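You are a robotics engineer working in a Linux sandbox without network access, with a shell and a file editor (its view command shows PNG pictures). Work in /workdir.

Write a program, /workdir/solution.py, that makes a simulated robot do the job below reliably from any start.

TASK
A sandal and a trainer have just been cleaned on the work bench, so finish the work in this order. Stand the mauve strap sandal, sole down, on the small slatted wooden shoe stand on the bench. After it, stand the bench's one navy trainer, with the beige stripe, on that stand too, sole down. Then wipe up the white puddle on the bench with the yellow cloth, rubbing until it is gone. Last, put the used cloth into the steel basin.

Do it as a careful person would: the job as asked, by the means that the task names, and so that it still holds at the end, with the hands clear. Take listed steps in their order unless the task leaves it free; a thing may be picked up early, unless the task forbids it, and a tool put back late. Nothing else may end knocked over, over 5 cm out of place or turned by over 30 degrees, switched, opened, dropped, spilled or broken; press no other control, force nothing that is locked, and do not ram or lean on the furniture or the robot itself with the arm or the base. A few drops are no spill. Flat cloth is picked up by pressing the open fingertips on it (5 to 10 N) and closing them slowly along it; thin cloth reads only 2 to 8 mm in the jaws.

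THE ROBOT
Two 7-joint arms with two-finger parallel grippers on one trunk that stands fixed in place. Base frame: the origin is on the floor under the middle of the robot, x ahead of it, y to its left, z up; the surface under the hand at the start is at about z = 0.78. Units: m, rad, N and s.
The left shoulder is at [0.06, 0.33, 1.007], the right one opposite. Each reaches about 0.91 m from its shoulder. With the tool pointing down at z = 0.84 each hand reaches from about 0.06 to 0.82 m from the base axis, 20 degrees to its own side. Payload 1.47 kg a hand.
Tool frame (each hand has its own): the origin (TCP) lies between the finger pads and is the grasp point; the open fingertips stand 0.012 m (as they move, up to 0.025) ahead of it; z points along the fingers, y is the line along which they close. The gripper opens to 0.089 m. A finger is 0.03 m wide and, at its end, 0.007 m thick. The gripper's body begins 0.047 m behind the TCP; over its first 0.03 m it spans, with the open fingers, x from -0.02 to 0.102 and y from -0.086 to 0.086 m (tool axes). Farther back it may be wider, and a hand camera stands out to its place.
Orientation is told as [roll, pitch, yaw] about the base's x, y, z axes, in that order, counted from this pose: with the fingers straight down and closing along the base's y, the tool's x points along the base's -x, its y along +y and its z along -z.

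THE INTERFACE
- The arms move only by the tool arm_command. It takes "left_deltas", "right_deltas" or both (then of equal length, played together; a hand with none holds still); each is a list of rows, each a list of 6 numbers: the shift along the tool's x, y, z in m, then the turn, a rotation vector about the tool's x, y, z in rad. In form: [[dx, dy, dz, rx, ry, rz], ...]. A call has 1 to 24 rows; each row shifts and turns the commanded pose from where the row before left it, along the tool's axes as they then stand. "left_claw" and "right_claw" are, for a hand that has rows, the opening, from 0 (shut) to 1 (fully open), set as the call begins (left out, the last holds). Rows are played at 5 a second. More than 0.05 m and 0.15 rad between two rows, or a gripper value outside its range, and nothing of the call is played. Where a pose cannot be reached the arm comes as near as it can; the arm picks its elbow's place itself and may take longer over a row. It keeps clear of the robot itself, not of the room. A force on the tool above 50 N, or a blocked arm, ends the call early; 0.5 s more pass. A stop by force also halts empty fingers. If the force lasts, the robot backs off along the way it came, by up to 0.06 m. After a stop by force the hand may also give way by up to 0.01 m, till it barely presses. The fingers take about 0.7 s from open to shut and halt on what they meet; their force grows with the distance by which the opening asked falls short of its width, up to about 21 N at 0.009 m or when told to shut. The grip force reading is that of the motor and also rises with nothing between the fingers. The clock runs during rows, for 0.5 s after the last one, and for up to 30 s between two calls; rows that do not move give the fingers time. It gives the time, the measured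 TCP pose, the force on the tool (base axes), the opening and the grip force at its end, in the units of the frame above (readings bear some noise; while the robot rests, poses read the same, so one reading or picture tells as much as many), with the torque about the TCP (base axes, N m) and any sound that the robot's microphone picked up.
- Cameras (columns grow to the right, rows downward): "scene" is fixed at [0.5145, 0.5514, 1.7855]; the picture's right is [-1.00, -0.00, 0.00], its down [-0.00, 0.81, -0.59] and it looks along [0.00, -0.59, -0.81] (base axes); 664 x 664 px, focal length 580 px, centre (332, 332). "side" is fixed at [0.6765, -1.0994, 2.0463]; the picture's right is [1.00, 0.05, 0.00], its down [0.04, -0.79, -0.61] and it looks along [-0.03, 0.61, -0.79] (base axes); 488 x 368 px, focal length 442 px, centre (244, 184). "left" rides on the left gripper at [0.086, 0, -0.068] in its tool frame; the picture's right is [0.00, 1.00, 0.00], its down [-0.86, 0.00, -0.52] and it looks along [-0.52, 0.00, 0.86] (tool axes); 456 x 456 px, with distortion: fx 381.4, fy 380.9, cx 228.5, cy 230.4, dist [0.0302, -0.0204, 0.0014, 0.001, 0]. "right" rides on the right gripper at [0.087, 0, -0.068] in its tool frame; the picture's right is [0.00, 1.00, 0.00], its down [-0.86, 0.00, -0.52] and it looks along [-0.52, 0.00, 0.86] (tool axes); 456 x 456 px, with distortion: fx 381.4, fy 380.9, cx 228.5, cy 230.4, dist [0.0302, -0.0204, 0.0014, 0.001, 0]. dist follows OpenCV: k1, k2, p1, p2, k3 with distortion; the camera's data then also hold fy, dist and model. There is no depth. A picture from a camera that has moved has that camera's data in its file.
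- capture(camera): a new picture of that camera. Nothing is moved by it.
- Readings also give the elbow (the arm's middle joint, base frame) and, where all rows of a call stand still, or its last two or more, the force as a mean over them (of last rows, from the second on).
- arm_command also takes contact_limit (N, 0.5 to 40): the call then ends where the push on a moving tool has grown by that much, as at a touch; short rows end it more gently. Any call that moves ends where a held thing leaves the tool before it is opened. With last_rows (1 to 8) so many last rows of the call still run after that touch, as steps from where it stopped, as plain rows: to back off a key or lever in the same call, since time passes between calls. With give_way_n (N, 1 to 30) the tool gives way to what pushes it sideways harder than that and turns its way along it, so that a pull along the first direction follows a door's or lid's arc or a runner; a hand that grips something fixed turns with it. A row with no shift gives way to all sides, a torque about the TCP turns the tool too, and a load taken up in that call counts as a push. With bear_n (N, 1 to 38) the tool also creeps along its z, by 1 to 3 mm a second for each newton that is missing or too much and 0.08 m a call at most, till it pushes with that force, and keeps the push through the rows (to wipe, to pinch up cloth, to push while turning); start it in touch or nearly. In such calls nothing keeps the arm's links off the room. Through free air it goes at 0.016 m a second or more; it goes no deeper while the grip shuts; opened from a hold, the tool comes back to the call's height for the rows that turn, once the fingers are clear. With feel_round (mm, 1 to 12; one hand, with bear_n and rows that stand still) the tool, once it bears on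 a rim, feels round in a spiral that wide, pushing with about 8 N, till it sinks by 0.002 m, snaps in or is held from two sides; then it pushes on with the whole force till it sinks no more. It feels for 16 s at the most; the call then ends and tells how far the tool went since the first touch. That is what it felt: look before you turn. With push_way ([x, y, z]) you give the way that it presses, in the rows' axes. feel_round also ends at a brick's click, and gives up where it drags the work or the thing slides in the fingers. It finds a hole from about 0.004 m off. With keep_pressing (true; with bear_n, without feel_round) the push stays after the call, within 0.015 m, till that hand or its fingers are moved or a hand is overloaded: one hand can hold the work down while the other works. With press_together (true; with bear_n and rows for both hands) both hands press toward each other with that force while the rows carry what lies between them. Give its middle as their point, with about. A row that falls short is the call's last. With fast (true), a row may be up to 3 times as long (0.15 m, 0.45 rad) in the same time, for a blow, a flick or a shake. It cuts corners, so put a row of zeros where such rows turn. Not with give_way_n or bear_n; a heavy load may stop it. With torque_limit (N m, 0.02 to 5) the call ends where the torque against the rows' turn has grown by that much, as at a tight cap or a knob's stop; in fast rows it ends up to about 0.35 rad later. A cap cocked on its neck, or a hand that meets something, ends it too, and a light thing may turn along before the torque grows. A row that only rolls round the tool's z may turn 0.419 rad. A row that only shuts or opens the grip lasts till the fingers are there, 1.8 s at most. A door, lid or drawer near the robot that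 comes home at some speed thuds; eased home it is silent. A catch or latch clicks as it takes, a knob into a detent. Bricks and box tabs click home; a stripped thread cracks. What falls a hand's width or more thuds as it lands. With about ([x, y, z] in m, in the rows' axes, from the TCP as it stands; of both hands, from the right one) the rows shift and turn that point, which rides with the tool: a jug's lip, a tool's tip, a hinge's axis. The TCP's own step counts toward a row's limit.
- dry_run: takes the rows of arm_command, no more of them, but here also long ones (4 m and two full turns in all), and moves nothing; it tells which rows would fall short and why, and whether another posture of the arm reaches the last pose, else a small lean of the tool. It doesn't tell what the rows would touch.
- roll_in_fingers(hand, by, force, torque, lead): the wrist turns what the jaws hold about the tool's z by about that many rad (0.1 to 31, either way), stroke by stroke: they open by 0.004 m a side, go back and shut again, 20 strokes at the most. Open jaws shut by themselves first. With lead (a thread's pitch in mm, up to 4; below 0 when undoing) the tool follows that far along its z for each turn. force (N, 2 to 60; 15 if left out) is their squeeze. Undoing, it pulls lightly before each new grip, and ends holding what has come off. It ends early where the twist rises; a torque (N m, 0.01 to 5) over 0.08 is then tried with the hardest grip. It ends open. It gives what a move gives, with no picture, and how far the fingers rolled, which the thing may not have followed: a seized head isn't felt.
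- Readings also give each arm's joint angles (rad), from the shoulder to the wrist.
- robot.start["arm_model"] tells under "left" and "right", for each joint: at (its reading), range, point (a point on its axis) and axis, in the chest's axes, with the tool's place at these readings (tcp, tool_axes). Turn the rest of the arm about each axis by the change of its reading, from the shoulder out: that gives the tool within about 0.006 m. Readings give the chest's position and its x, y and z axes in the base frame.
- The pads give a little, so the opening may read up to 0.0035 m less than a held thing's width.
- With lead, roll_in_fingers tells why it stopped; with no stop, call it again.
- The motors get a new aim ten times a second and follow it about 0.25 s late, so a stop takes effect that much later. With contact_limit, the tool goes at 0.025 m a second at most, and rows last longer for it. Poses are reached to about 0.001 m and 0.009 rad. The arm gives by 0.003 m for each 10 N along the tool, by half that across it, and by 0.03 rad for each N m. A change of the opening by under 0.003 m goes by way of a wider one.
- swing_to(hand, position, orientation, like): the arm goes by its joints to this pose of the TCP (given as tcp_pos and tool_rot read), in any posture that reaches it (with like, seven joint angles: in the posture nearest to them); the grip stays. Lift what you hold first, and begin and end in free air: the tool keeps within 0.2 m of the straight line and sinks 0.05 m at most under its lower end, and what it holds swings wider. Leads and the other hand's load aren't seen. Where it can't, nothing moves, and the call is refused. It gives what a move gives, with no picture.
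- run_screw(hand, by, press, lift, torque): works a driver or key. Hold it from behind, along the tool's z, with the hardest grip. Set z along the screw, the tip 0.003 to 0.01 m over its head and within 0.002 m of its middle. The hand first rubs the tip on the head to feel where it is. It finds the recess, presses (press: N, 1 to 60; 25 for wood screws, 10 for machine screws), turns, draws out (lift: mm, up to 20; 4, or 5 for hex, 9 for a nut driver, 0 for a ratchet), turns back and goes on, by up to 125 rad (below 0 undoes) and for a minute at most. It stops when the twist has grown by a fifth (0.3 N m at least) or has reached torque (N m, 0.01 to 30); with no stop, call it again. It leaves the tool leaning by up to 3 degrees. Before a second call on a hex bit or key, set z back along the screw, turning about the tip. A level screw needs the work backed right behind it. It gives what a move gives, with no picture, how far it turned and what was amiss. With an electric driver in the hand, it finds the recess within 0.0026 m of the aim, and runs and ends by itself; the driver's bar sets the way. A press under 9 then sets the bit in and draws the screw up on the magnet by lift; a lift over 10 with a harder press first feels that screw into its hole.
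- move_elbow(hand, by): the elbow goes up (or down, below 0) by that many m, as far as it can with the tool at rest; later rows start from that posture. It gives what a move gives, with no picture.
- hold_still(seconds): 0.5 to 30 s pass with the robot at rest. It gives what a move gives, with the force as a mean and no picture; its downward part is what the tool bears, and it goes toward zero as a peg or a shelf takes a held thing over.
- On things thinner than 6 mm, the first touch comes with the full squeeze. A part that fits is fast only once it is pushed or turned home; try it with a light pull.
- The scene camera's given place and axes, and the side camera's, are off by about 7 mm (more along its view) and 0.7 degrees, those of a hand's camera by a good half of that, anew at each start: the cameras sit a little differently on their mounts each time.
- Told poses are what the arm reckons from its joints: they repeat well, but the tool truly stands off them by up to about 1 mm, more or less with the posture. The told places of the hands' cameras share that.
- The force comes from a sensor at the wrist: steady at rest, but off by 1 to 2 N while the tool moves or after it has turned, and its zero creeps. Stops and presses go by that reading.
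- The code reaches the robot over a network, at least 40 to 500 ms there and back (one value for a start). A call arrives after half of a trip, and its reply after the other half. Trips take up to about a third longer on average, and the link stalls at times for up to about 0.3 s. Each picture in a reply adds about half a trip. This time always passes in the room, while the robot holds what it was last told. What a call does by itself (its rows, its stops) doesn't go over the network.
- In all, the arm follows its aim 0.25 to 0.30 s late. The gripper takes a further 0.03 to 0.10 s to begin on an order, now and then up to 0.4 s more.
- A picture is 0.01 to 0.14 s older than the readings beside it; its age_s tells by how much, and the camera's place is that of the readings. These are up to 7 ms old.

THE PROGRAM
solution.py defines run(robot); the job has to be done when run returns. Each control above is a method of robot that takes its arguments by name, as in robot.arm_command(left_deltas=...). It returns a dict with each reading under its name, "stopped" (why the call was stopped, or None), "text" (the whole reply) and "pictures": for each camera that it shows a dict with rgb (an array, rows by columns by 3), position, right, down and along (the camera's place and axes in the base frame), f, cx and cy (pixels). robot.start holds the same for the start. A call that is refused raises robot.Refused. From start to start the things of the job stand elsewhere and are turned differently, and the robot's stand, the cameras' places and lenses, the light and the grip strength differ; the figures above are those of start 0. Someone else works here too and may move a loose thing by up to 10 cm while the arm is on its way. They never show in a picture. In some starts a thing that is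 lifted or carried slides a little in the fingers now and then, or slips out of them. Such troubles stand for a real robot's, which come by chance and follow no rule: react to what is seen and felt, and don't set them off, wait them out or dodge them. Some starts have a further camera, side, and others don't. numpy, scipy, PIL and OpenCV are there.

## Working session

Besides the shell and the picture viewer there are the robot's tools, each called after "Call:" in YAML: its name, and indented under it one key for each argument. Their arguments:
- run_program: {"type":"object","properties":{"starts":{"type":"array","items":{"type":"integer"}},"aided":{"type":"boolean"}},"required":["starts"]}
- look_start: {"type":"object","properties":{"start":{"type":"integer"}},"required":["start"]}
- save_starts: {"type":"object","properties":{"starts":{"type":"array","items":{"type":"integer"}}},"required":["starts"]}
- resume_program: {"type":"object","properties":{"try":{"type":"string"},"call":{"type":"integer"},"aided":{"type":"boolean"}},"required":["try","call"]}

Start 0 reads:
time: 0.0
left_tcp_pos: [0.3706, 0.1262, 1.1672]
left_tool_rot: [0.0, 0.0, 0.0]
left_contact_force: [0.0, 0.0, 0.0]
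left_wrist_torque: [0.0, 0.0, 0.0]
left_gripper_width: 0.0887
left_gripper_force: 0.1
left_joint angles: [0.829, -0.311, -0.192, 1.773, -0.059, 1.674, -2.503]
left_elbow: [0.0401, 0.367, 1.3022]
right_tcp_pos: [0.355, -0.1654, 1.137]
right_tool_rot: [0.0, 0.001, 0.0]
right_contact_force: [0.0, 0.0, 0.0]
right_wrist_torque: [0.0, 0.0, 0.0]
right_gripper_width: 0.0887
right_gripper_force: 0.0
right_joint angles: [1.077, -0.494, -0.398, 1.972, -0.185, 1.628, -2.431]
right_elbow: [0.0322, -0.4239, 1.2879]
chest position: [0.0001, 0.0, 1.007]
chest axes: [[1.0, -0.0002, 0.0], [0.0002, 1.0, 0.0], [0.0, 0.0, 1.0]]
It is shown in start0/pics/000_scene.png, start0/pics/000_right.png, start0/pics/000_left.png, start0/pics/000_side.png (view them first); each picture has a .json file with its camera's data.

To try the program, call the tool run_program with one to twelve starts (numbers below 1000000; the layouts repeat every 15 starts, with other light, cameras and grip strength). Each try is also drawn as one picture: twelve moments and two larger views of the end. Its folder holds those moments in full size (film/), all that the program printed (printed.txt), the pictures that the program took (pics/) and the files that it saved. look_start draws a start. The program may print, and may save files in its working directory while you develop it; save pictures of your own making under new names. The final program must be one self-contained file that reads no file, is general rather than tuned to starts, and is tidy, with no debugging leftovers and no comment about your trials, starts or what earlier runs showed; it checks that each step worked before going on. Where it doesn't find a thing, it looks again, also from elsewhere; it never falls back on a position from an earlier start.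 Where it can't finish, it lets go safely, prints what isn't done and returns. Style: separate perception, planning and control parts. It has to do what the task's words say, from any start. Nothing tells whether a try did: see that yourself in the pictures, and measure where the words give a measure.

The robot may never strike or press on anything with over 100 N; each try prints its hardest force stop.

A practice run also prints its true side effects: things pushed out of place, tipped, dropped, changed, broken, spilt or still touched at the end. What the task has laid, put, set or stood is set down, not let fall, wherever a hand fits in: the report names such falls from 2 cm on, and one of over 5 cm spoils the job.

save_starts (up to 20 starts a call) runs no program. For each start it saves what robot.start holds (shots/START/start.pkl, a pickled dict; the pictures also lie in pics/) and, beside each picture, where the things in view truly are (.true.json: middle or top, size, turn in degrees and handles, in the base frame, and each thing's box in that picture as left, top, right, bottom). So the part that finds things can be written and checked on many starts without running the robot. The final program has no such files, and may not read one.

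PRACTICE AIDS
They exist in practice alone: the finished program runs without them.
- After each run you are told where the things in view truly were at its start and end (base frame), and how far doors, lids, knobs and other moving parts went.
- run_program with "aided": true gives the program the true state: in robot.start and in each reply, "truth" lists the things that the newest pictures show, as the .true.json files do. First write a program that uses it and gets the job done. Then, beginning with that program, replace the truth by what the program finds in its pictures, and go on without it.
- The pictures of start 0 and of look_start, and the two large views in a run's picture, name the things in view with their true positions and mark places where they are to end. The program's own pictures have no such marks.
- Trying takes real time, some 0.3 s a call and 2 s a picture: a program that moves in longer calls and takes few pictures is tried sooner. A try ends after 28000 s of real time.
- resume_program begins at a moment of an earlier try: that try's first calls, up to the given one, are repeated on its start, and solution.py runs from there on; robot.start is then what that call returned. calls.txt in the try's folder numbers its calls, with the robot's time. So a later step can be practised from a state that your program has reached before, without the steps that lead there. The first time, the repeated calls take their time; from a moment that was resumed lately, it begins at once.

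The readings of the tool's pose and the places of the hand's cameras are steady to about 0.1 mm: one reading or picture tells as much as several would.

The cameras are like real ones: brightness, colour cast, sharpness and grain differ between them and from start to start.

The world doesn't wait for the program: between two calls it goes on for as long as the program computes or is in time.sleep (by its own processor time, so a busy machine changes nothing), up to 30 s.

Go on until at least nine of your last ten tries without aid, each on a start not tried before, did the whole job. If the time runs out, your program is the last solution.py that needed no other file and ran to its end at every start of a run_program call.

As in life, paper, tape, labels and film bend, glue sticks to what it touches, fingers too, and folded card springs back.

```bash
cd /workdir; ls -laR . | head -50; cat start0/pics/*.json; nproc; python3 -c "import cv2, numpy, scipy; print(cv2.__version__, numpy.__version__, scipy.__version__)"
```

```text
.:
total 16
drwxr-xr-x  4 agent agent 4096 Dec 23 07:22 .
drwxr-xr-x 22 root  root  4096 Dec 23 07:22 ..
drwxr-xr-x  2 agent agent 4096 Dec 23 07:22 pics
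drwxr-xr-x  3 agent agent 4096 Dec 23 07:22 start0

./pics:
total 8
drwxr-xr-x 2 agent agent 4096 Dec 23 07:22 .
drwxr-xr-x 4 agent agent 4096 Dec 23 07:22 ..

./start0:
total 12
drwxr-xr-x 3 agent agent 4096 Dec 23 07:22 .
drwxr-xr-x 4 agent agent 4096 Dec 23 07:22 ..
drwxr-xr-x 2 agent agent 4096 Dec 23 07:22 pics

./start0/pics:
total 1516
drwxr-xr-x 2 agent agent   4096 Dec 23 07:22 .
drwxr-xr-x 3 agent agent   4096 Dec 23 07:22 ..
-rw-r--r-- 1 agent agent    272 Jan  1  1970 000_left.json
-rw-r--r-- 1 agent agent 298272 Jan  1  1970 000_left.png
-rw-r--r-- 1 agent agent    273 Jan  1  1970 000_right.json
-rw-r--r-- 1 agent agent 274278 Jan  1  1970 000_right.png
-rw-r--r-- 1 agent agent    195 Jan  1  1970 000_scene.json
-rw-r--r-- 1 agent agent 662302 Jan  1  1970 000_scene.png
-rw-r--r-- 1 agent agent    198 Jan  1  1970 000_side.json
-rw-r--r-- 1 agent agent 287201 Jan  1  1970 000_side.png
{"position": [0.2836, 0.1263, 1.2334], "right": [0.0004, 1.0, 0.0007], "down": [0.8554, -0.0007, 0.5181], "along": [0.5181, 0.0004, -0.8554], "f": 381.4, "cx": 228.5, "cy": 230.4, "fy": 380.9, "dist": [0.0302, -0.0204, 0.0014, 0.001, 0], "model": "radial", "age_s": 0.051}{"position": [0.2679, -0.1647, 1.2037], "right": [-0.0005, 1.0, 0.0007], "down": [0.8552, 0.0001, 0.5182], "along": [0.5182, 0.0008, -0.8552], "f": 381.4, "cx": 228.5, "cy": 230.4, "fy": 380.9, "dist": [0.0302, -0.0204, 0.0014, 0.001, 0], "model": "radial", "age_s": 0.056}{"position": [0.5145, 0.5514, 1.7855], "right": [-1.0, -0.0017, 0.0], "down": [-0.0014, 0.8104, -0.5858], "along": [0.001, -0.5858, -0.8104], "f": 579.8, "cx": 332.0, "cy": 332.0, "age_s": 0.052}{"position": [0.6765, -1.0994, 2.0463], "right": [0.9987, 0.0512, 0.0], "down": [0.0406, -0.7916, -0.6097], "along": [-0.0312, 0.6089, -0.7926], "f":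 441.8, "cx": 244.0, "cy": 184.0, "age_s": 0.033}2
4.12.0 2.3.5 1.16.1
```

View /workdir/start0/pics/000_scene.png

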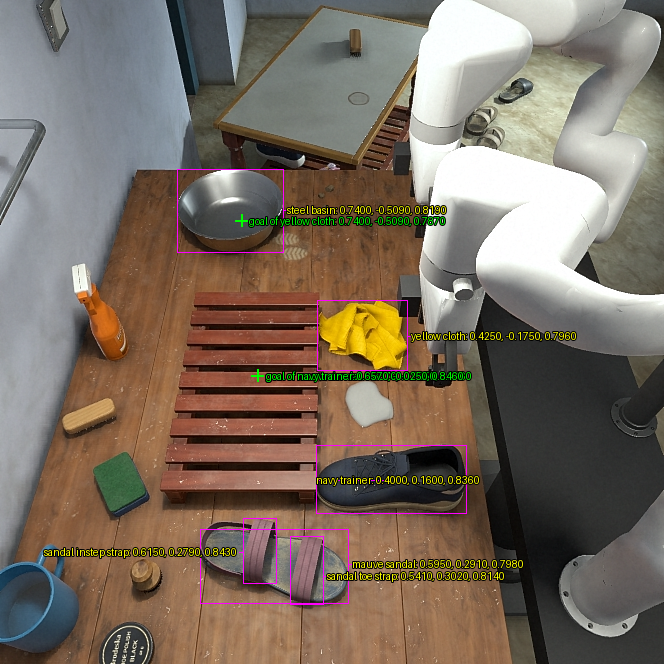

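View /workdir/start0/pics/000_right.png

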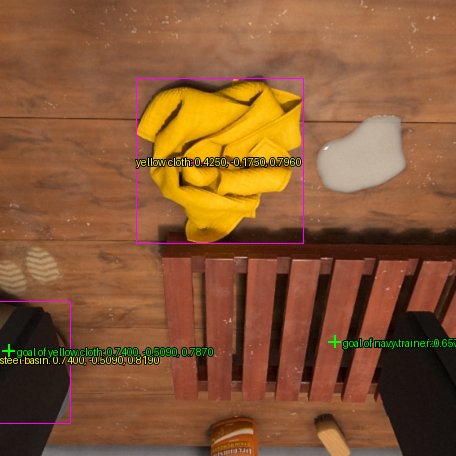

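View /workdir/start0/pics/000_left.png

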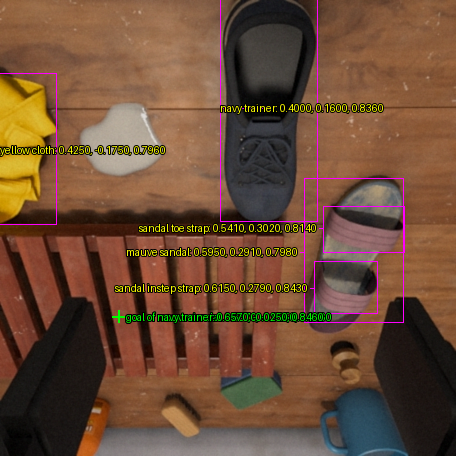

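View /workdir/start0/pics/000_side.png

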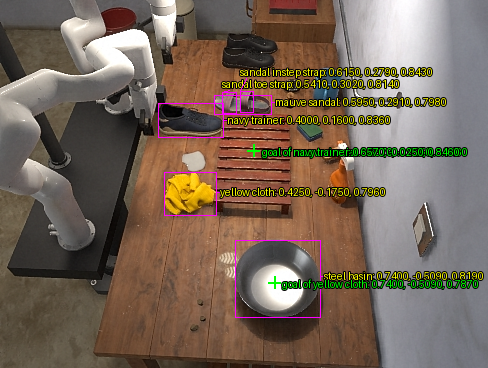

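Call:
save_starts:
  starts: [0,1,2,3,4,5,6,7,8,9,10,11,12,13,14,15,16,17,18,19]

```text
shots/0: start.pkl, pics/000_scene.true.json, pics/000_right.true.json, pics/000_left.true.json, pics/000_side.true.json
shots/1: start.pkl, pics/000_scene.true.json, pics/000_right.true.json, pics/000_left.true.json, pics/000_side.true.json
shots/2: start.pkl, pics/000_scene.true.json, pics/000_right.true.json, pics/000_left.true.json, pics/000_side.true.json
shots/3: start.pkl, pics/000_scene.true.json, pics/000_right.true.json, pics/000_left.true.json, pics/000_side.true.json
shots/4: start.pkl, pics/000_scene.true.json, pics/000_right.true.json, pics/000_left.true.json, pics/000_side.true.json
shots/5: start.pkl, pics/000_scene.true.json, pics/000_right.true.json, pics/000_left.true.json, pics/000_side.true.json
shots/6: start.pkl, pics/000_scene.true.json, pics/000_right.true.json, pics/000_left.true.json, pics/000_side.true.json
shots/7: start.pkl, pics/000_scene.true.json, pics/000_right.true.json, pics/000_left.true.json, pics/000_side.true.json
shots/8: start.pkl, pics/000_scene.true.json, pics/000_right.true.json, pics/000_left.true.json, pics/000_side.true.json
shots/9: start.pkl, pics/000_scene.true.json, pics/000_right.true.json, pics/000_left.true.json, pics/000_side.true.json
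shots/10: start.pkl, pics/000_scene.true.json, pics/000_right.true.json, pics/000_left.true.json, pics/000_side.true.json
shots/11: start.pkl, pics/000_scene.true.json, pics/000_right.true.json, pics/000_left.true.json, pics/000_side.true.json
shots/12: start.pkl, pics/000_scene.true.json, pics/000_right.true.json, pics/000_left.true.json, pics/000_side.true.json
shots/13: start.pkl, pics/000_scene.true.json, pics/000_right.true.json, pics/000_left.true.json, pics/000_side.true.json
shots/14: start.pkl, pics/000_scene.true.json, pics/000_right.true.json, pics/000_left.true.json, pics/000_side.true.json
shots/15: start.pkl, pics/000_scene.true.json, pics/000_right.true.json, pics/000_left.true.json, pics/000_side.true.json
shots/16: start.pkl, pics/000_scene.true.json, pics/000_right.true.json, pics/000_left.true.json, pics/000_side.true.json
shots/17: start.pkl, pics/000_scene.true.json, pics/000_right.true.json, pics/000_left.true.json, pics/000_side.true.json
shots/18: start.pkl, pics/000_scene.true.json, pics/000_right.true.json, pics/000_left.true.json, pics/000_side.true.json
shots/19: start.pkl, pics/000_scene.true.json, pics/000_right.true.json, pics/000_left.true.json, pics/000_side.true.json
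```

```bash
cd /workdir; ls -R shots/0 shots/1; cat shots/0/pics/000_scene.true.json; echo; python3 -c "
import pickle
s=pickle.load(open('shots/0/start.pkl','rb'))
for k,v in s.items():
    if k=='pictures':
        for c,p in v.items(): print(c,{a:(b if a!='rgb' else b.shape) for a,b in p.items()})
    else: print(k,v)
"
```

```text
shots/0:
pics
start.pkl

shots/0/pics:
000_left.json
000_left.png
000_left.true.json
000_right.json
000_right.png
000_right.true.json
000_scene.json
000_scene.png
000_scene.true.json
000_side.json
000_side.png
000_side.true.json

shots/1:
pics
start.pkl

shots/1/pics:
000_left.json
000_left.png
000_left.true.json
000_right.json
000_right.png
000_right.true.json
000_scene.json
000_scene.png
000_scene.true.json
000_side.json
000_side.png
000_side.true.json
{"time_s": 0.0, "things": [{"name": "mauve sandal", "centre": [0.595, 0.291, 0.798], "size": [0.09, 0.244, 0.036], "yaw": 78.0, "tilt": 0, "foot_top_z": [0.78, 0.816], "box": [200, 529, 348, 603]}, {"name": "slatted shoe stand", "top": [0.657, -0.025, 0.846], "size": [0.42, 0.26], "yaw": -90.0}, {"name": "navy trainer", "centre": [0.4, 0.16, 0.836], "size": [0.091, 0.259, 0.113], "yaw": -90.0, "tilt": 0, "foot_top_z": [0.78, 0.893], "box": [316, 445, 466, 513]}, {"name": "yellow cloth", "centre": [0.425, -0.175, 0.796], "corners": [[0.522, -0.214, 0.807], [0.508, -0.132, 0.785], [0.363, -0.089, 0.784], [0.365, -0.243, 0.79]], "top_z": 0.831, "own_corners": [[0.345, -0.16, 0.781], [0.419, -0.229, 0.78], [0.522, -0.212, 0.815], [0.399, -0.127, 0.802]], "lies_open": 0.21, "box": [317, 300, 407, 370]}, {"name": "steel basin", "centre": [0.74, -0.509, 0.819], "size": [0.248, 0.242, 0.078], "yaw": -119.0, "tilt": 0, "foot_top_z": [0.78, 0.858], "box": [177, 169, 283, 252]}, {"name": "sandal toe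 strap", "centre": [0.541, 0.302, 0.814], "corners": [[0.567, 0.346, 0.802], [0.535, 0.352, 0.802], [0.516, 0.259, 0.802], [0.547, 0.252, 0.802]], "top_z": 0.828, "own_corners": [[0.547, 0.252, 0.786], [0.567, 0.346, 0.786], [0.535, 0.352, 0.786], [0.516, 0.259, 0.786]], "lies_open": 0.7, "box": [290, 536, 323, 604]}, {"name": "sandal instep strap", "centre": [0.615, 0.279, 0.843], "corners": [[0.638, 0.319, 0.812], [0.609, 0.326, 0.812], [0.592, 0.246, 0.842], [0.622, 0.24, 0.842]], "top_z": 0.87, "own_corners": [[0.623, 0.244, 0.804], [0.638, 0.319, 0.804], [0.609, 0.326, 0.804], [0.593, 0.251, 0.804]], "lies_open": 0.51, "box": [243, 518, 276, 583]}]}
stopped None
text time: 0.0
left_tcp_pos: [0.3706, 0.1262, 1.1672]
left_tool_rot: [0.0, 0.0, 0.0]
left_contact_force: [0.0, 0.0, 0.0]
left_wrist_torque: [0.0, 0.0, 0.0]
left_gripper_width: 0.0887
left_gripper_force: 0.1
left_joint angles: [0.829, -0.311, -0.192, 1.773, -0.059, 1.674, -2.503]
left_elbow: [0.0401, 0.367, 1.3022]
right_tcp_pos: [0.355, -0.1654, 1.137]
right_tool_rot: [0.0, 0.001, 0.0]
right_contact_force: [0.0, 0.0, 0.0]
right_wrist_torque: [0.0, 0.0, 0.0]
right_gripper_width: 0.0887
right_gripper_force: 0.0
right_joint angles: [1.077, -0.494, -0.398, 1.972, -0.185, 1.628, -2.431]
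right_elbow: [0.0322, -0.4239, 1.2879]
chest position: [0.0001, 0.0, 1.007]
chest axes: [[1.0, -0.0002, 0.0], [0.0002, 1.0, 0.0], [0.0, 0.0, 1.0]]
time 0.0
left_tcp_pos [0.3706, 0.1262, 1.1672]
left_tool_rot [0.0, 0.0, 0.0]
left_contact_force [0.0, 0.0, 0.0]
left_wrist_torque [0.0, 0.0, 0.0]
left_gripper_width 0.0887
left_gripper_force 0.1
left_joint angles [0.829, -0.311, -0.192, 1.773, -0.059, 1.674, -2.503]
left_elbow [0.0401, 0.367, 1.3022]
right_tcp_pos [0.355, -0.1654, 1.137]
right_tool_rot [0.0, 0.001, 0.0]
right_contact_force [0.0, 0.0, 0.0]
right_wrist_torque [0.0, 0.0, 0.0]
right_gripper_width 0.0887
right_gripper_force 0.0
right_joint angles [1.077, -0.494, -0.398, 1.972, -0.185, 1.628, -2.431]
right_elbow [0.0322, -0.4239, 1.2879]
chest position [0.0001, 0.0, 1.007]
chest axes [[1.0, -0.0002, 0.0], [0.0002, 1.0, 0.0], [0.0, 0.0, 1.0]]
scene {'position': array([0.5145, 0.5514, 1.7855]), 'right': array([-1.    , -0.0017,  0.    ]), 'down': array([-0.0014,  0.8104, -0.5858]), 'along': array([ 0.001 , -0.5858, -0.8104]), 'f': 579.8, 'cx': 332.0, 'cy': 332.0, 'age_s': 0.052, 'rgb': (664, 664, 3)}
right {'position': array([ 0.2679, -0.1647,  1.2037]), 'right': array([-5.e-04,  1.e+00,  7.e-04]), 'down': array([8.552e-01, 1.000e-04, 5.182e-01]), 'along': array([ 5.182e-01,  8.000e-04, -8.552e-01]), 'f': 381.4, 'cx': 228.5, 'cy': 230.4, 'fy': 380.9, 'dist': array([ 0.0302, -0.0204,  0.0014,  0.001 ,  0.    ]), 'model': 'radial', 'age_s': 0.056, 'rgb': (456, 456, 3)}
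left {'position': array([0.2836, 0.1263, 1.2334]), 'right': array([4.e-04, 1.e+00, 7.e-04]), 'down': array([ 8.554e-01, -7.000e-04,  5.181e-01]), 'along': array([ 5.181e-01,  4.000e-04, -8.554e-01]), 'f': 381.4, 'cx': 228.5, 'cy': 230.4, 'fy': 380.9, 'dist': array([ 0.0302, -0.0204,  0.0014,  0.001 ,  0.    ]), 'model': 'radial', 'age_s': 0.051, 'rgb': (456, 456, 3)}
side {'position': array([ 0.6765, -1.0994,  2.0463]), 'right': array([0.9987, 0.0512, 0.    ]), 'down': array([ 0.0406, -0.7916, -0.6097]), 'along': array([-0.0312,  0.6089, -0.7926]), 'f': 441.8, 'cx': 244.0, 'cy': 184.0, 'age_s': 0.033, 'rgb': (368, 488, 3)}
arm_model {'left': {'at': [0.82868, -0.31154, -0.19199, 1.77378, -0.05882, 1.6736, -2.50228], 'range': [[-3.05433, 3.05433], [-2.02458, 2.05949], [-3.05433, 3.05433], [-0.05236, 3.15905], [-3.05433, 3.05433], [-1.65806, 3.10669], [-3.05433, 3.05433]], 'point': [[0.06, 0.33, 0.0], [0.06, 0.33, 0.0], [-0.0007, 0.3962, 0.2789], [0.0399, 0.3668, 0.2947], [0.3095, 0.1718, 0.4069], [0.3095, 0.1718, 0.4069], [0.3705, 0.1264, 0.3099]], 'axis': [[0.0, 0.0, -1.0], [0.737, 0.6759, 0.0], [0.2071, -0.2258, -0.9519], [0.6008, 0.7973, -0.0585], [-0.798, 0.5938, -0.1028], [0.5969, 0.8023, 0.0], [-0.0001, 0.0001, 1.0]], 'slides': [False, False, False, False, False, False, False], 'tcp': [0.3705, 0.1264, 0.1601], 'tool_axes': [[-1.0, 0.0004, -0.0001], [0.0004, 1.0, -0.0001], [0.0001, -0.0001, -1.0]]}, 'right': {'at': [1.07704, -0.49393, -0.39811, 1.97292, -0.18553, 1.62874, -2.43055], 'range': [[-3.05433, 3.05433], [-2.02458, 2.05949], [-3.05433, 3.05433], [-0.05236, 3.15905], [-3.05433, 3.05433], [-1.65806, 3.10669], [-3.05433, 3.05433]], 'point': [[0.06, -0.33, 0.0], [0.06, -0.33, 0.0], [-0.0058, -0.4523, 0.258], [0.0323, -0.4245, 0.2809], [0.2972, -0.2148, 0.3767], [0.2972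, -0.2148, 0.3767], [0.3548, -0.1653, 0.2797]], 'axis': [[0.0, 0.0, 1.0], [-0.8806, 0.4739, 0.0], [-0.2247, -0.4175, 0.8804], [-0.6499, 0.7375, 0.1838], [0.7561, 0.6519, 0.0576], [-0.653, 0.7574, -0.0004], [0.0, -0.0005, -1.0]], 'slides': [False, False, False, False, False, False, False], 'tcp': [0.3548, -0.1653, 0.1299], 'tool_axes': [[-1.0, -0.0005, 0.0], [-0.0005, 1.0, -0.0005], [0.0, -0.0005, -1.0]]}}
```

```bash
cd /workdir; python3 -c "
import json,pickle,glob,os
for i in range(20):
    s=pickle.load(open(f'shots/{i}/start.pkl','rb'))
    print('---',i,list(s['pictures'].keys()), s['left_tcp_pos'], s['right_tcp_pos'], s['pictures']['scene']['position'], s['pictures']['scene']['f'], s['chest position'])
    seen={}
    for f in sorted(glob.glob(f'shots/{i}/pics/*.true.json')):
        for t in json.load(open(f))['things']: seen[t['name']]=t
    for n,t in sorted(seen.items()):
        print('   ',n, t.get('centre',t.get('top')), t.get('size',''), t.get('yaw',''), t.get('tilt',''), t.get('foot_top_z',t.get('top_z','')), t.get('lies_open',''))
"
mkdir -p view; python3 -c "
from PIL import Image
for k in range(0,20,4):
    im=Image.new('RGB',(1328,1328))
    for j in range(4):
        im.paste(Image.open(f'shots/{k+j}/pics/000_scene.png'),((j%2)*664,(j//2)*664))
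    im.save(f'view/scenes{k}.png')
"
```

```text
--- 0 ['scene', 'right', 'left', 'side'] [0.3706, 0.1262, 1.1672] [0.355, -0.1654, 1.137] [0.5145 0.5514 1.7855] 579.8 [0.0001, 0.0, 1.007]
    mauve sandal [0.595, 0.291, 0.798] [0.09, 0.244, 0.036] 78.0 0 [0.78, 0.816] 
    navy trainer [0.4, 0.16, 0.836] [0.091, 0.259, 0.113] -90.0 0 [0.78, 0.893] 
    sandal instep strap [0.615, 0.279, 0.843]    0.87 0.51
    sandal toe strap [0.541, 0.302, 0.814]    0.828 0.7
    slatted shoe stand [0.657, -0.025, 0.846] [0.42, 0.26] -90.0   
    steel basin [0.74, -0.509, 0.819] [0.248, 0.242, 0.078] -119.0 0 [0.78, 0.858] 
    yellow cloth [0.425, -0.175, 0.796]    0.831 0.21
--- 1 ['scene', 'right', 'left', 'side'] [0.3642, 0.3734, 1.0803] [0.4609, -0.0417, 1.1289] [0.8407 1.0162 2.0636] 851.0 [-0.0, -0.0002, 1.0069]
    crumb of dried mud [0.465, -0.32, 0.786] [0.022, 0.018, 0.011] -50.0 0 [0.78, 0.791] 
    mauve sandal [0.461, 0.556, 0.798] [0.09, 0.244, 0.036] 81.0 0 [0.78, 0.816] 
    navy trainer [0.35, 0.41, 0.836] [0.091, 0.259, 0.113] -90.0 0 [0.78, 0.893] 
    sandal heel strap [0.543, 0.54, 0.818]    0.83 0.24
    sandal instep strap [0.481, 0.545, 0.843]    0.87 0.51
    sandal toe strap [0.407, 0.565, 0.814]    0.828 0.71
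    slatted shoe stand [0.607, 0.225, 0.813] [0.43, 0.26, 0.066] -90.0 0 [0.78, 0.846] 
    steel basin [0.761, -0.252, 0.819] [0.248, 0.242, 0.078] -153.0 0 [0.78, 0.858] 
    yellow cloth [0.375, 0.075, 0.796]    0.831 0.21
--- 2 ['scene', 'right', 'left', 'side'] [0.3824, 0.0852, 1.1699] [0.3536, -0.2985, 1.1383] [0.6858 0.4493 1.8805] 602.9 [0.0001, 0.0001, 1.007]
    mauve sandal [0.597, 0.295, 0.798] [0.09, 0.244, 0.036] 103.0 0 [0.78, 0.816] 
    navy trainer [0.45, 0.01, 0.836] [0.091, 0.259, 0.113] -90.0 0 [0.78, 0.893] 
    sandal toe strap [0.543, 0.283, 0.814]    0.828 0.71
    slatted shoe stand [0.707, -0.175, 0.846] [0.42, 0.26] -90.0   
    steel basin [0.779, -0.585, 0.819] [0.248, 0.242, 0.078] 28.0 0 [0.78, 0.858] 
    yellow cloth [0.475, -0.325, 0.796]    0.831 0.21
--- 3 ['scene', 'right', 'left', 'side'] [0.3907, 0.0293, 1.0986] [0.3598, -0.2916, 1.1382] [ 0.8751 -0.6299  1.7382] 625.3 [0.0001, 0.0002, 1.0071]
    mauve sandal [0.561, 0.224, 0.798] [0.09, 0.244, 0.036] 91.0 0 [0.78, 0.816] 
    navy trainer [0.4, 0.06, 0.836] [0.091, 0.259, 0.113] -90.0 0 [0.78, 0.893] 
    sandal heel strap [0.644, 0.223, 0.818]    0.83 0.23
    sandal instep strap [0.583, 0.217, 0.843]    0.87 0.53
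    sandal toe strap [0.506, 0.223, 0.814]    0.828 0.7
    slatted shoe stand [0.657, -0.125, 0.813] [0.43, 0.26, 0.066] -90.0 0 [0.78, 0.846] 
    steel basin [0.514, -0.505, 0.819] [0.248, 0.242, 0.078] -1.0 0 [0.78, 0.858] 
    yellow cloth [0.425, -0.275, 0.796]    0.831 0.21
--- 4 ['scene', 'right', 'left', 'side'] [0.3772, 0.1042, 1.0937] [0.3602, -0.1541, 1.1684] [0.7411 0.6765 1.5289] 670.7 [-0.0001, 0.0, 1.007]
    mauve sandal [0.591, 0.305, 0.798] [0.09, 0.244, 0.036] 88.0 0 [0.78, 0.816] 
    navy trainer [0.5, 0.16, 0.836] [0.091, 0.259, 0.113] -90.0 0 [0.78, 0.893] 
    sandal instep strap [0.612, 0.297, 0.843]    0.87 0.51
    sandal toe strap [0.536, 0.307, 0.814]    0.828 0.7
    slatted shoe stand [0.757, -0.025, 0.846] [0.42, 0.26] -90.0   
    steel basin [0.626, -0.399, 0.819] [0.248, 0.242, 0.078] 7.0 0 [0.78, 0.858] 
    yellow cloth [0.525, -0.175, 0.796]    0.831 0.21
--- 5 ['scene', 'right', 'left', 'side'] [0.4552, 0.6622, 1.0488] [0.3465, -0.1822, 1.1756] [ 0.8414 -0.7621  1.6595] 622.7 [-0.0, -0.0, 1.0068]
    black school shoe [0.822, 0.701, 0.823] [0.088, 0.244, 0.086] -87.0 0 [0.78, 0.866] 
    mauve sandal [0.768, 0.291, 0.798] [0.09, 0.244, 0.036] 99.0 0 [0.78, 0.816] 
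    navy trainer [0.6, 0.16, 0.836] [0.091, 0.259, 0.113] -90.0 0 [0.78, 0.893] 
    slatted shoe stand [0.857, -0.025, 0.846] [0.42, 0.26] -90.0   
    steel basin [0.714, -0.407, 0.819] [0.248, 0.242, 0.078] 179.0 0 [0.78, 0.858] 
    yellow cloth [0.625, -0.175, 0.796]    0.831 0.21
--- 6 ['scene', 'right', 'left', 'side'] [0.322, 0.2231, 1.1552] [0.3854, -0.068, 1.0708] [0.6858 0.9506 1.8206] 628.1 [-0.0001, 0.0, 1.0071]
    crumb of dried mud [0.456, -0.397, 0.787] [0.026, 0.019, 0.013] 30.0 0 [0.78, 0.793] 
    mauve sandal [0.467, 0.627, 0.798] [0.09, 0.244, 0.036] -153.0 0 [0.78, 0.816] 
    navy trainer [0.35, 0.41, 0.836] [0.091, 0.259, 0.113] -90.0 0 [0.78, 0.893] 
    slatted shoe stand [0.607, 0.225, 0.813] [0.43, 0.26, 0.066] -90.0 0 [0.78, 0.846] 
    steel basin [0.793, -0.17, 0.819] [0.248, 0.242, 0.078] 92.0 0 [0.78, 0.858] 
    yellow cloth [0.375, 0.075, 0.796]    0.831 0.21
--- 7 ['scene', 'right', 'left', 'side'] [0.4179, 0.5094, 1.1096] [0.3487, -0.3442, 1.1069] [ 0.9313 -1.0222  1.7119] 495.4 [-0.0002, -0.0, 1.007]
    black school shoe [0.672, 0.551, 0.823] [0.088, 0.244, 0.086] -87.0 0 [0.78, 0.866] 
    mauve sandal [0.616, 0.184, 0.798] [0.09, 0.244, 0.036] -99.0 0 [0.78, 0.816] 
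    navy trainer [0.45, 0.01, 0.836] [0.091, 0.259, 0.113] -90.0 0 [0.78, 0.893] 
    sandal heel strap [0.534, 0.199, 0.818]    0.83 0.23
    sandal instep strap [0.596, 0.195, 0.843]    0.87 0.52
    slatted shoe stand [0.707, -0.175, 0.846] [0.42, 0.26] -90.0   
    steel basin [0.828, -0.595, 0.819] [0.248, 0.242, 0.078] -131.0 0 [0.78, 0.858] 
    yellow cloth [0.475, -0.325, 0.796]    0.831 0.21
--- 8 ['scene', 'right', 'left', 'side'] [0.3254, 0.6306, 1.1567] [0.3702, -0.1266, 1.1755] [ 0.839  -0.6162  1.7528] 515.4 [-0.0, 0.0001, 1.0069]
    mauve sandal [0.75, 0.442, 0.798] [0.09, 0.244, 0.036] 52.0 0 [0.78, 0.816] 
    navy trainer [0.6, 0.26, 0.836] [0.091, 0.259, 0.113] -90.0 0 [0.78, 0.893] 
    slatted shoe stand [0.857, 0.075, 0.846] [0.42, 0.26] -90.0   
    steel basin [0.8, -0.27, 0.819] [0.248, 0.242, 0.078] -90.0 0 [0.78, 0.858] 
    yellow cloth [0.625, -0.075, 0.796]    0.831 0.21
--- 9 ['scene', 'right', 'left', 'side'] [0.3639, 0.2861, 1.0841] [0.3184, -0.0363, 1.1431] [0.6178 0.9579 1.7452] 572.8 [-0.0001, -0.0, 1.0068]
    mauve sandal [0.54, 0.629, 0.798] [0.09, 0.244, 0.036] 57.0 0 [0.78, 0.816] 
    navy trainer [0.45, 0.41, 0.836] [0.091, 0.259, 0.113] -90.0 0 [0.78, 0.893] 
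    sandal instep strap [0.554, 0.611, 0.844]    0.87 0.52
    slatted shoe stand [0.707, 0.225, 0.813] [0.43, 0.26, 0.066] -90.0 0 [0.78, 0.846] 
    steel basin [0.769, -0.25, 0.819] [0.248, 0.242, 0.078] -177.0 0 [0.78, 0.858] 
    yellow cloth [0.475, 0.075, 0.796]    0.831 0.21
--- 10 ['scene', 'right', 'left', 'side'] [0.3548, 0.1649, 1.1087] [0.3367, -0.1998, 1.1131] [0.507  0.5822 1.9025] 546.3 [0.0002, 0.0001, 1.0069]
    mauve sandal [0.52, 0.435, 0.798] [0.09, 0.244, 0.036] -76.0 0 [0.78, 0.816] 
    navy trainer [0.4, 0.16, 0.836] [0.091, 0.259, 0.113] -90.0 0 [0.78, 0.893] 
    sandal heel strap [0.439, 0.418, 0.818]    0.83 0.24
    sandal instep strap [0.498, 0.437, 0.843]    0.87 0.51
    slatted shoe stand [0.657, -0.025, 0.846] [0.42, 0.26] -90.0   
    steel basin [0.753, -0.496, 0.819] [0.248, 0.242, 0.078] 124.0 0 [0.78, 0.858] 
    yellow cloth [0.425, -0.175, 0.796]    0.831 0.21
--- 11 ['scene', 'right', 'left', 'side'] [0.3794, 0.0969, 1.1753] [0.3373, -0.1994, 1.1253] [ 0.7066 -0.9126  1.4749] 643.2 [-0.0001, 0.0001, 1.007]
    mauve sandal [0.598, 0.314, 0.798] [0.09, 0.244, 0.036] -55.0 0 [0.78, 0.816] 
    navy trainer [0.45, 0.11, 0.836] [0.091, 0.259, 0.113] -90.0 0 [0.78, 0.893] 
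    sandal heel strap [0.529, 0.268, 0.819]    0.83 0.25
    sandal instep strap [0.576, 0.307, 0.843]    0.87 0.52
    slatted shoe stand [0.707, -0.075, 0.846] [0.42, 0.26] -90.0   
    steel basin [0.615, -0.438, 0.819] [0.248, 0.242, 0.078] 91.0 0 [0.78, 0.858] 
    yellow cloth [0.475, -0.225, 0.796]    0.831 0.21
--- 12 ['scene', 'right', 'left', 'side'] [0.3349, 0.2028, 1.1373] [0.3795, -0.0981, 1.1693] [ 0.632  -0.8314  1.5483] 693.5 [-0.0001, -0.0001, 1.007]
    mauve sandal [0.644, 0.631, 0.798] [0.09, 0.244, 0.036] 180.0 0 [0.78, 0.816] 
    navy trainer [0.35, 0.41, 0.836] [0.091, 0.259, 0.113] -90.0 0 [0.78, 0.893] 
    slatted shoe stand [0.607, 0.225, 0.813] [0.43, 0.26, 0.066] -90.0 0 [0.78, 0.846] 
    steel basin [0.693, -0.255, 0.819] [0.248, 0.242, 0.078] 54.0 0 [0.78, 0.858] 
    yellow cloth [0.375, 0.075, 0.796]    0.831 0.21
--- 13 ['scene', 'right', 'left', 'side'] [0.4008, 0.2304, 1.0852] [0.3815, -0.0883, 1.1674] [0.7928 1.1994 1.8843] 902.3 [-0.0001, -0.0, 1.007]
    mauve sandal [0.453, 0.509, 0.798] [0.09, 0.244, 0.036] 153.0 0 [0.78, 0.816] 
    navy trainer [0.35, 0.31, 0.836] [0.091, 0.259, 0.113] -90.0 0 [0.78, 0.893] 
    sandal instep strap [0.469, 0.525, 0.843]    0.87 0.52
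    sandal toe strap [0.428, 0.46, 0.814]    0.828 0.73
    slatted shoe stand [0.607, 0.125, 0.813] [0.43, 0.26, 0.066] -90.0 0 [0.78, 0.846] 
    steel basin [0.748, -0.303, 0.819] [0.248, 0.242, 0.078] 93.0 0 [0.78, 0.858] 
    yellow cloth [0.375, -0.025, 0.796]    0.831 0.21
--- 14 ['scene', 'right', 'left', 'side'] [0.3752, 0.1109, 1.099] [0.3978, -0.2357, 1.0912] [ 0.613  -0.9416  1.8292] 595.7 [0.0001, 0.0001, 1.007]
    mauve sandal [0.629, 0.378, 0.798] [0.09, 0.244, 0.036] -74.0 0 [0.78, 0.816] 
    navy trainer [0.45, 0.11, 0.836] [0.091, 0.259, 0.113] -90.0 0 [0.78, 0.893] 
    sandal heel strap [0.548, 0.357, 0.819]    0.83 0.24
    sandal instep strap [0.606, 0.379, 0.843]    0.87 0.52
    slatted shoe stand [0.707, -0.075, 0.813] [0.43, 0.26, 0.066] -90.0 0 [0.78, 0.846] 
    steel basin [0.783, -0.598, 0.819] [0.248, 0.242, 0.078] 139.0 0 [0.78, 0.858] 
    yellow cloth [0.475, -0.225, 0.796]    0.831 0.21
--- 15 ['scene', 'right', 'left', 'side'] [0.4682, 0.6461, 1.1158] [0.4181, -0.1985, 1.0799] [0.6201 0.9438 1.6945] 799.5 [-0.0002, 0.0, 1.0073]
    black school shoe [0.622, 0.701, 0.823] [0.088, 0.244, 0.086] -87.0 0 [0.78, 0.866] 
    mauve sandal [0.595, 0.291, 0.798] [0.09, 0.244, 0.036] 78.0 0 [0.78, 0.816] 
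    navy trainer [0.4, 0.16, 0.836] [0.091, 0.259, 0.113] -90.0 0 [0.78, 0.893] 
    slatted shoe stand [0.657, -0.025, 0.813] [0.43, 0.26, 0.066] -90.0 0 [0.78, 0.846] 
    steel basin [0.74, -0.509, 0.819] [0.248, 0.242, 0.078] -119.0 0 [0.78, 0.858] 
    yellow cloth [0.425, -0.175, 0.796]    0.831 0.21
--- 16 ['scene', 'right', 'left', 'side'] [0.3589, 0.2922, 1.1089] [0.4618, 0.0252, 1.0755] [0.8532 1.1637 1.914 ] 867.6 [0.0001, -0.0001, 1.007]
    mauve sandal [0.461, 0.556, 0.798] [0.09, 0.244, 0.036] 81.0 0 [0.78, 0.816] 
    navy trainer [0.35, 0.41, 0.836] [0.091, 0.259, 0.113] -90.0 0 [0.78, 0.893] 
    sandal heel strap [0.543, 0.54, 0.818]    0.83 0.24
    sandal instep strap [0.481, 0.545, 0.843]    0.87 0.51
    sandal toe strap [0.407, 0.565, 0.814]    0.828 0.71
    slatted shoe stand [0.607, 0.225, 0.813] [0.43, 0.26, 0.066] -90.0 0 [0.78, 0.846] 
    steel basin [0.761, -0.252, 0.819] [0.248, 0.242, 0.078] -153.0 0 [0.78, 0.858] 
    yellow cloth [0.375, 0.075, 0.796]    0.831 0.21
--- 17 ['scene', 'right', 'left', 'side'] [0.3843, 0.0766, 1.1631] [0.3869, -0.2537, 1.0952] [ 0.779  -1.0528  1.6558] 580.4 [0.0001, 0.0001, 1.0071]
    mauve sandal [0.597, 0.295, 0.798] [0.09, 0.244, 0.036] 103.0 0 [0.78, 0.816] 
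    navy trainer [0.45, 0.01, 0.836] [0.091, 0.259, 0.113] -90.0 0 [0.78, 0.893] 
    sandal toe strap [0.543, 0.283, 0.814]    0.828 0.71
    slatted shoe stand [0.707, -0.175, 0.813] [0.43, 0.26, 0.066] -90.0 0 [0.78, 0.846] 
    steel basin [0.779, -0.585, 0.819] [0.248, 0.242, 0.078] 28.0 0 [0.78, 0.858] 
    yellow cloth [0.475, -0.325, 0.796]    0.831 0.21
--- 18 ['scene', 'right', 'left', 'side'] [0.3173, 0.0446, 1.1605] [0.3504, -0.3021, 1.1354] [0.8754 0.4404 1.6163] 619.7 [0.0001, -0.0, 1.0069]
    mauve sandal [0.561, 0.224, 0.798] [0.09, 0.244, 0.036] 91.0 0 [0.78, 0.816] 
    navy trainer [0.4, 0.06, 0.836] [0.091, 0.259, 0.113] -90.0 0 [0.78, 0.893] 
    sandal instep strap [0.583, 0.217, 0.843]    0.87 0.53
    sandal toe strap [0.506, 0.223, 0.814]    0.828 0.7
    slatted shoe stand [0.657, -0.125, 0.846] [0.42, 0.26] -90.0   
    steel basin [0.514, -0.505, 0.819] [0.248, 0.242, 0.078] -1.0 0 [0.78, 0.858] 
    yellow cloth [0.425, -0.275, 0.796]    0.831 0.21
--- 19 ['scene', 'right', 'left', 'side'] [0.4226, 0.1885, 1.0798] [0.3562, -0.1625, 1.1402] [0.7061 0.944  1.7647] 887.0 [0.0001, 0.0, 1.007]
    mauve sandal [0.591, 0.305, 0.798] [0.09, 0.244, 0.036] 88.0 0 [0.78, 0.816] 
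    navy trainer [0.5, 0.16, 0.836] [0.091, 0.259, 0.113] -90.0 0 [0.78, 0.893] 
    sandal heel strap [0.674, 0.299, 0.818]    0.83 0.24
    sandal instep strap [0.612, 0.297, 0.843]    0.87 0.51
    sandal toe strap [0.536, 0.307, 0.814]    0.828 0.7
    slatted shoe stand [0.757, -0.025, 0.846] [0.42, 0.26] -90.0   
    steel basin [0.626, -0.399, 0.819] [0.248, 0.242, 0.078] 7.0 0 [0.78, 0.858] 
    yellow cloth [0.525, -0.175, 0.796]    0.831 0.21
```

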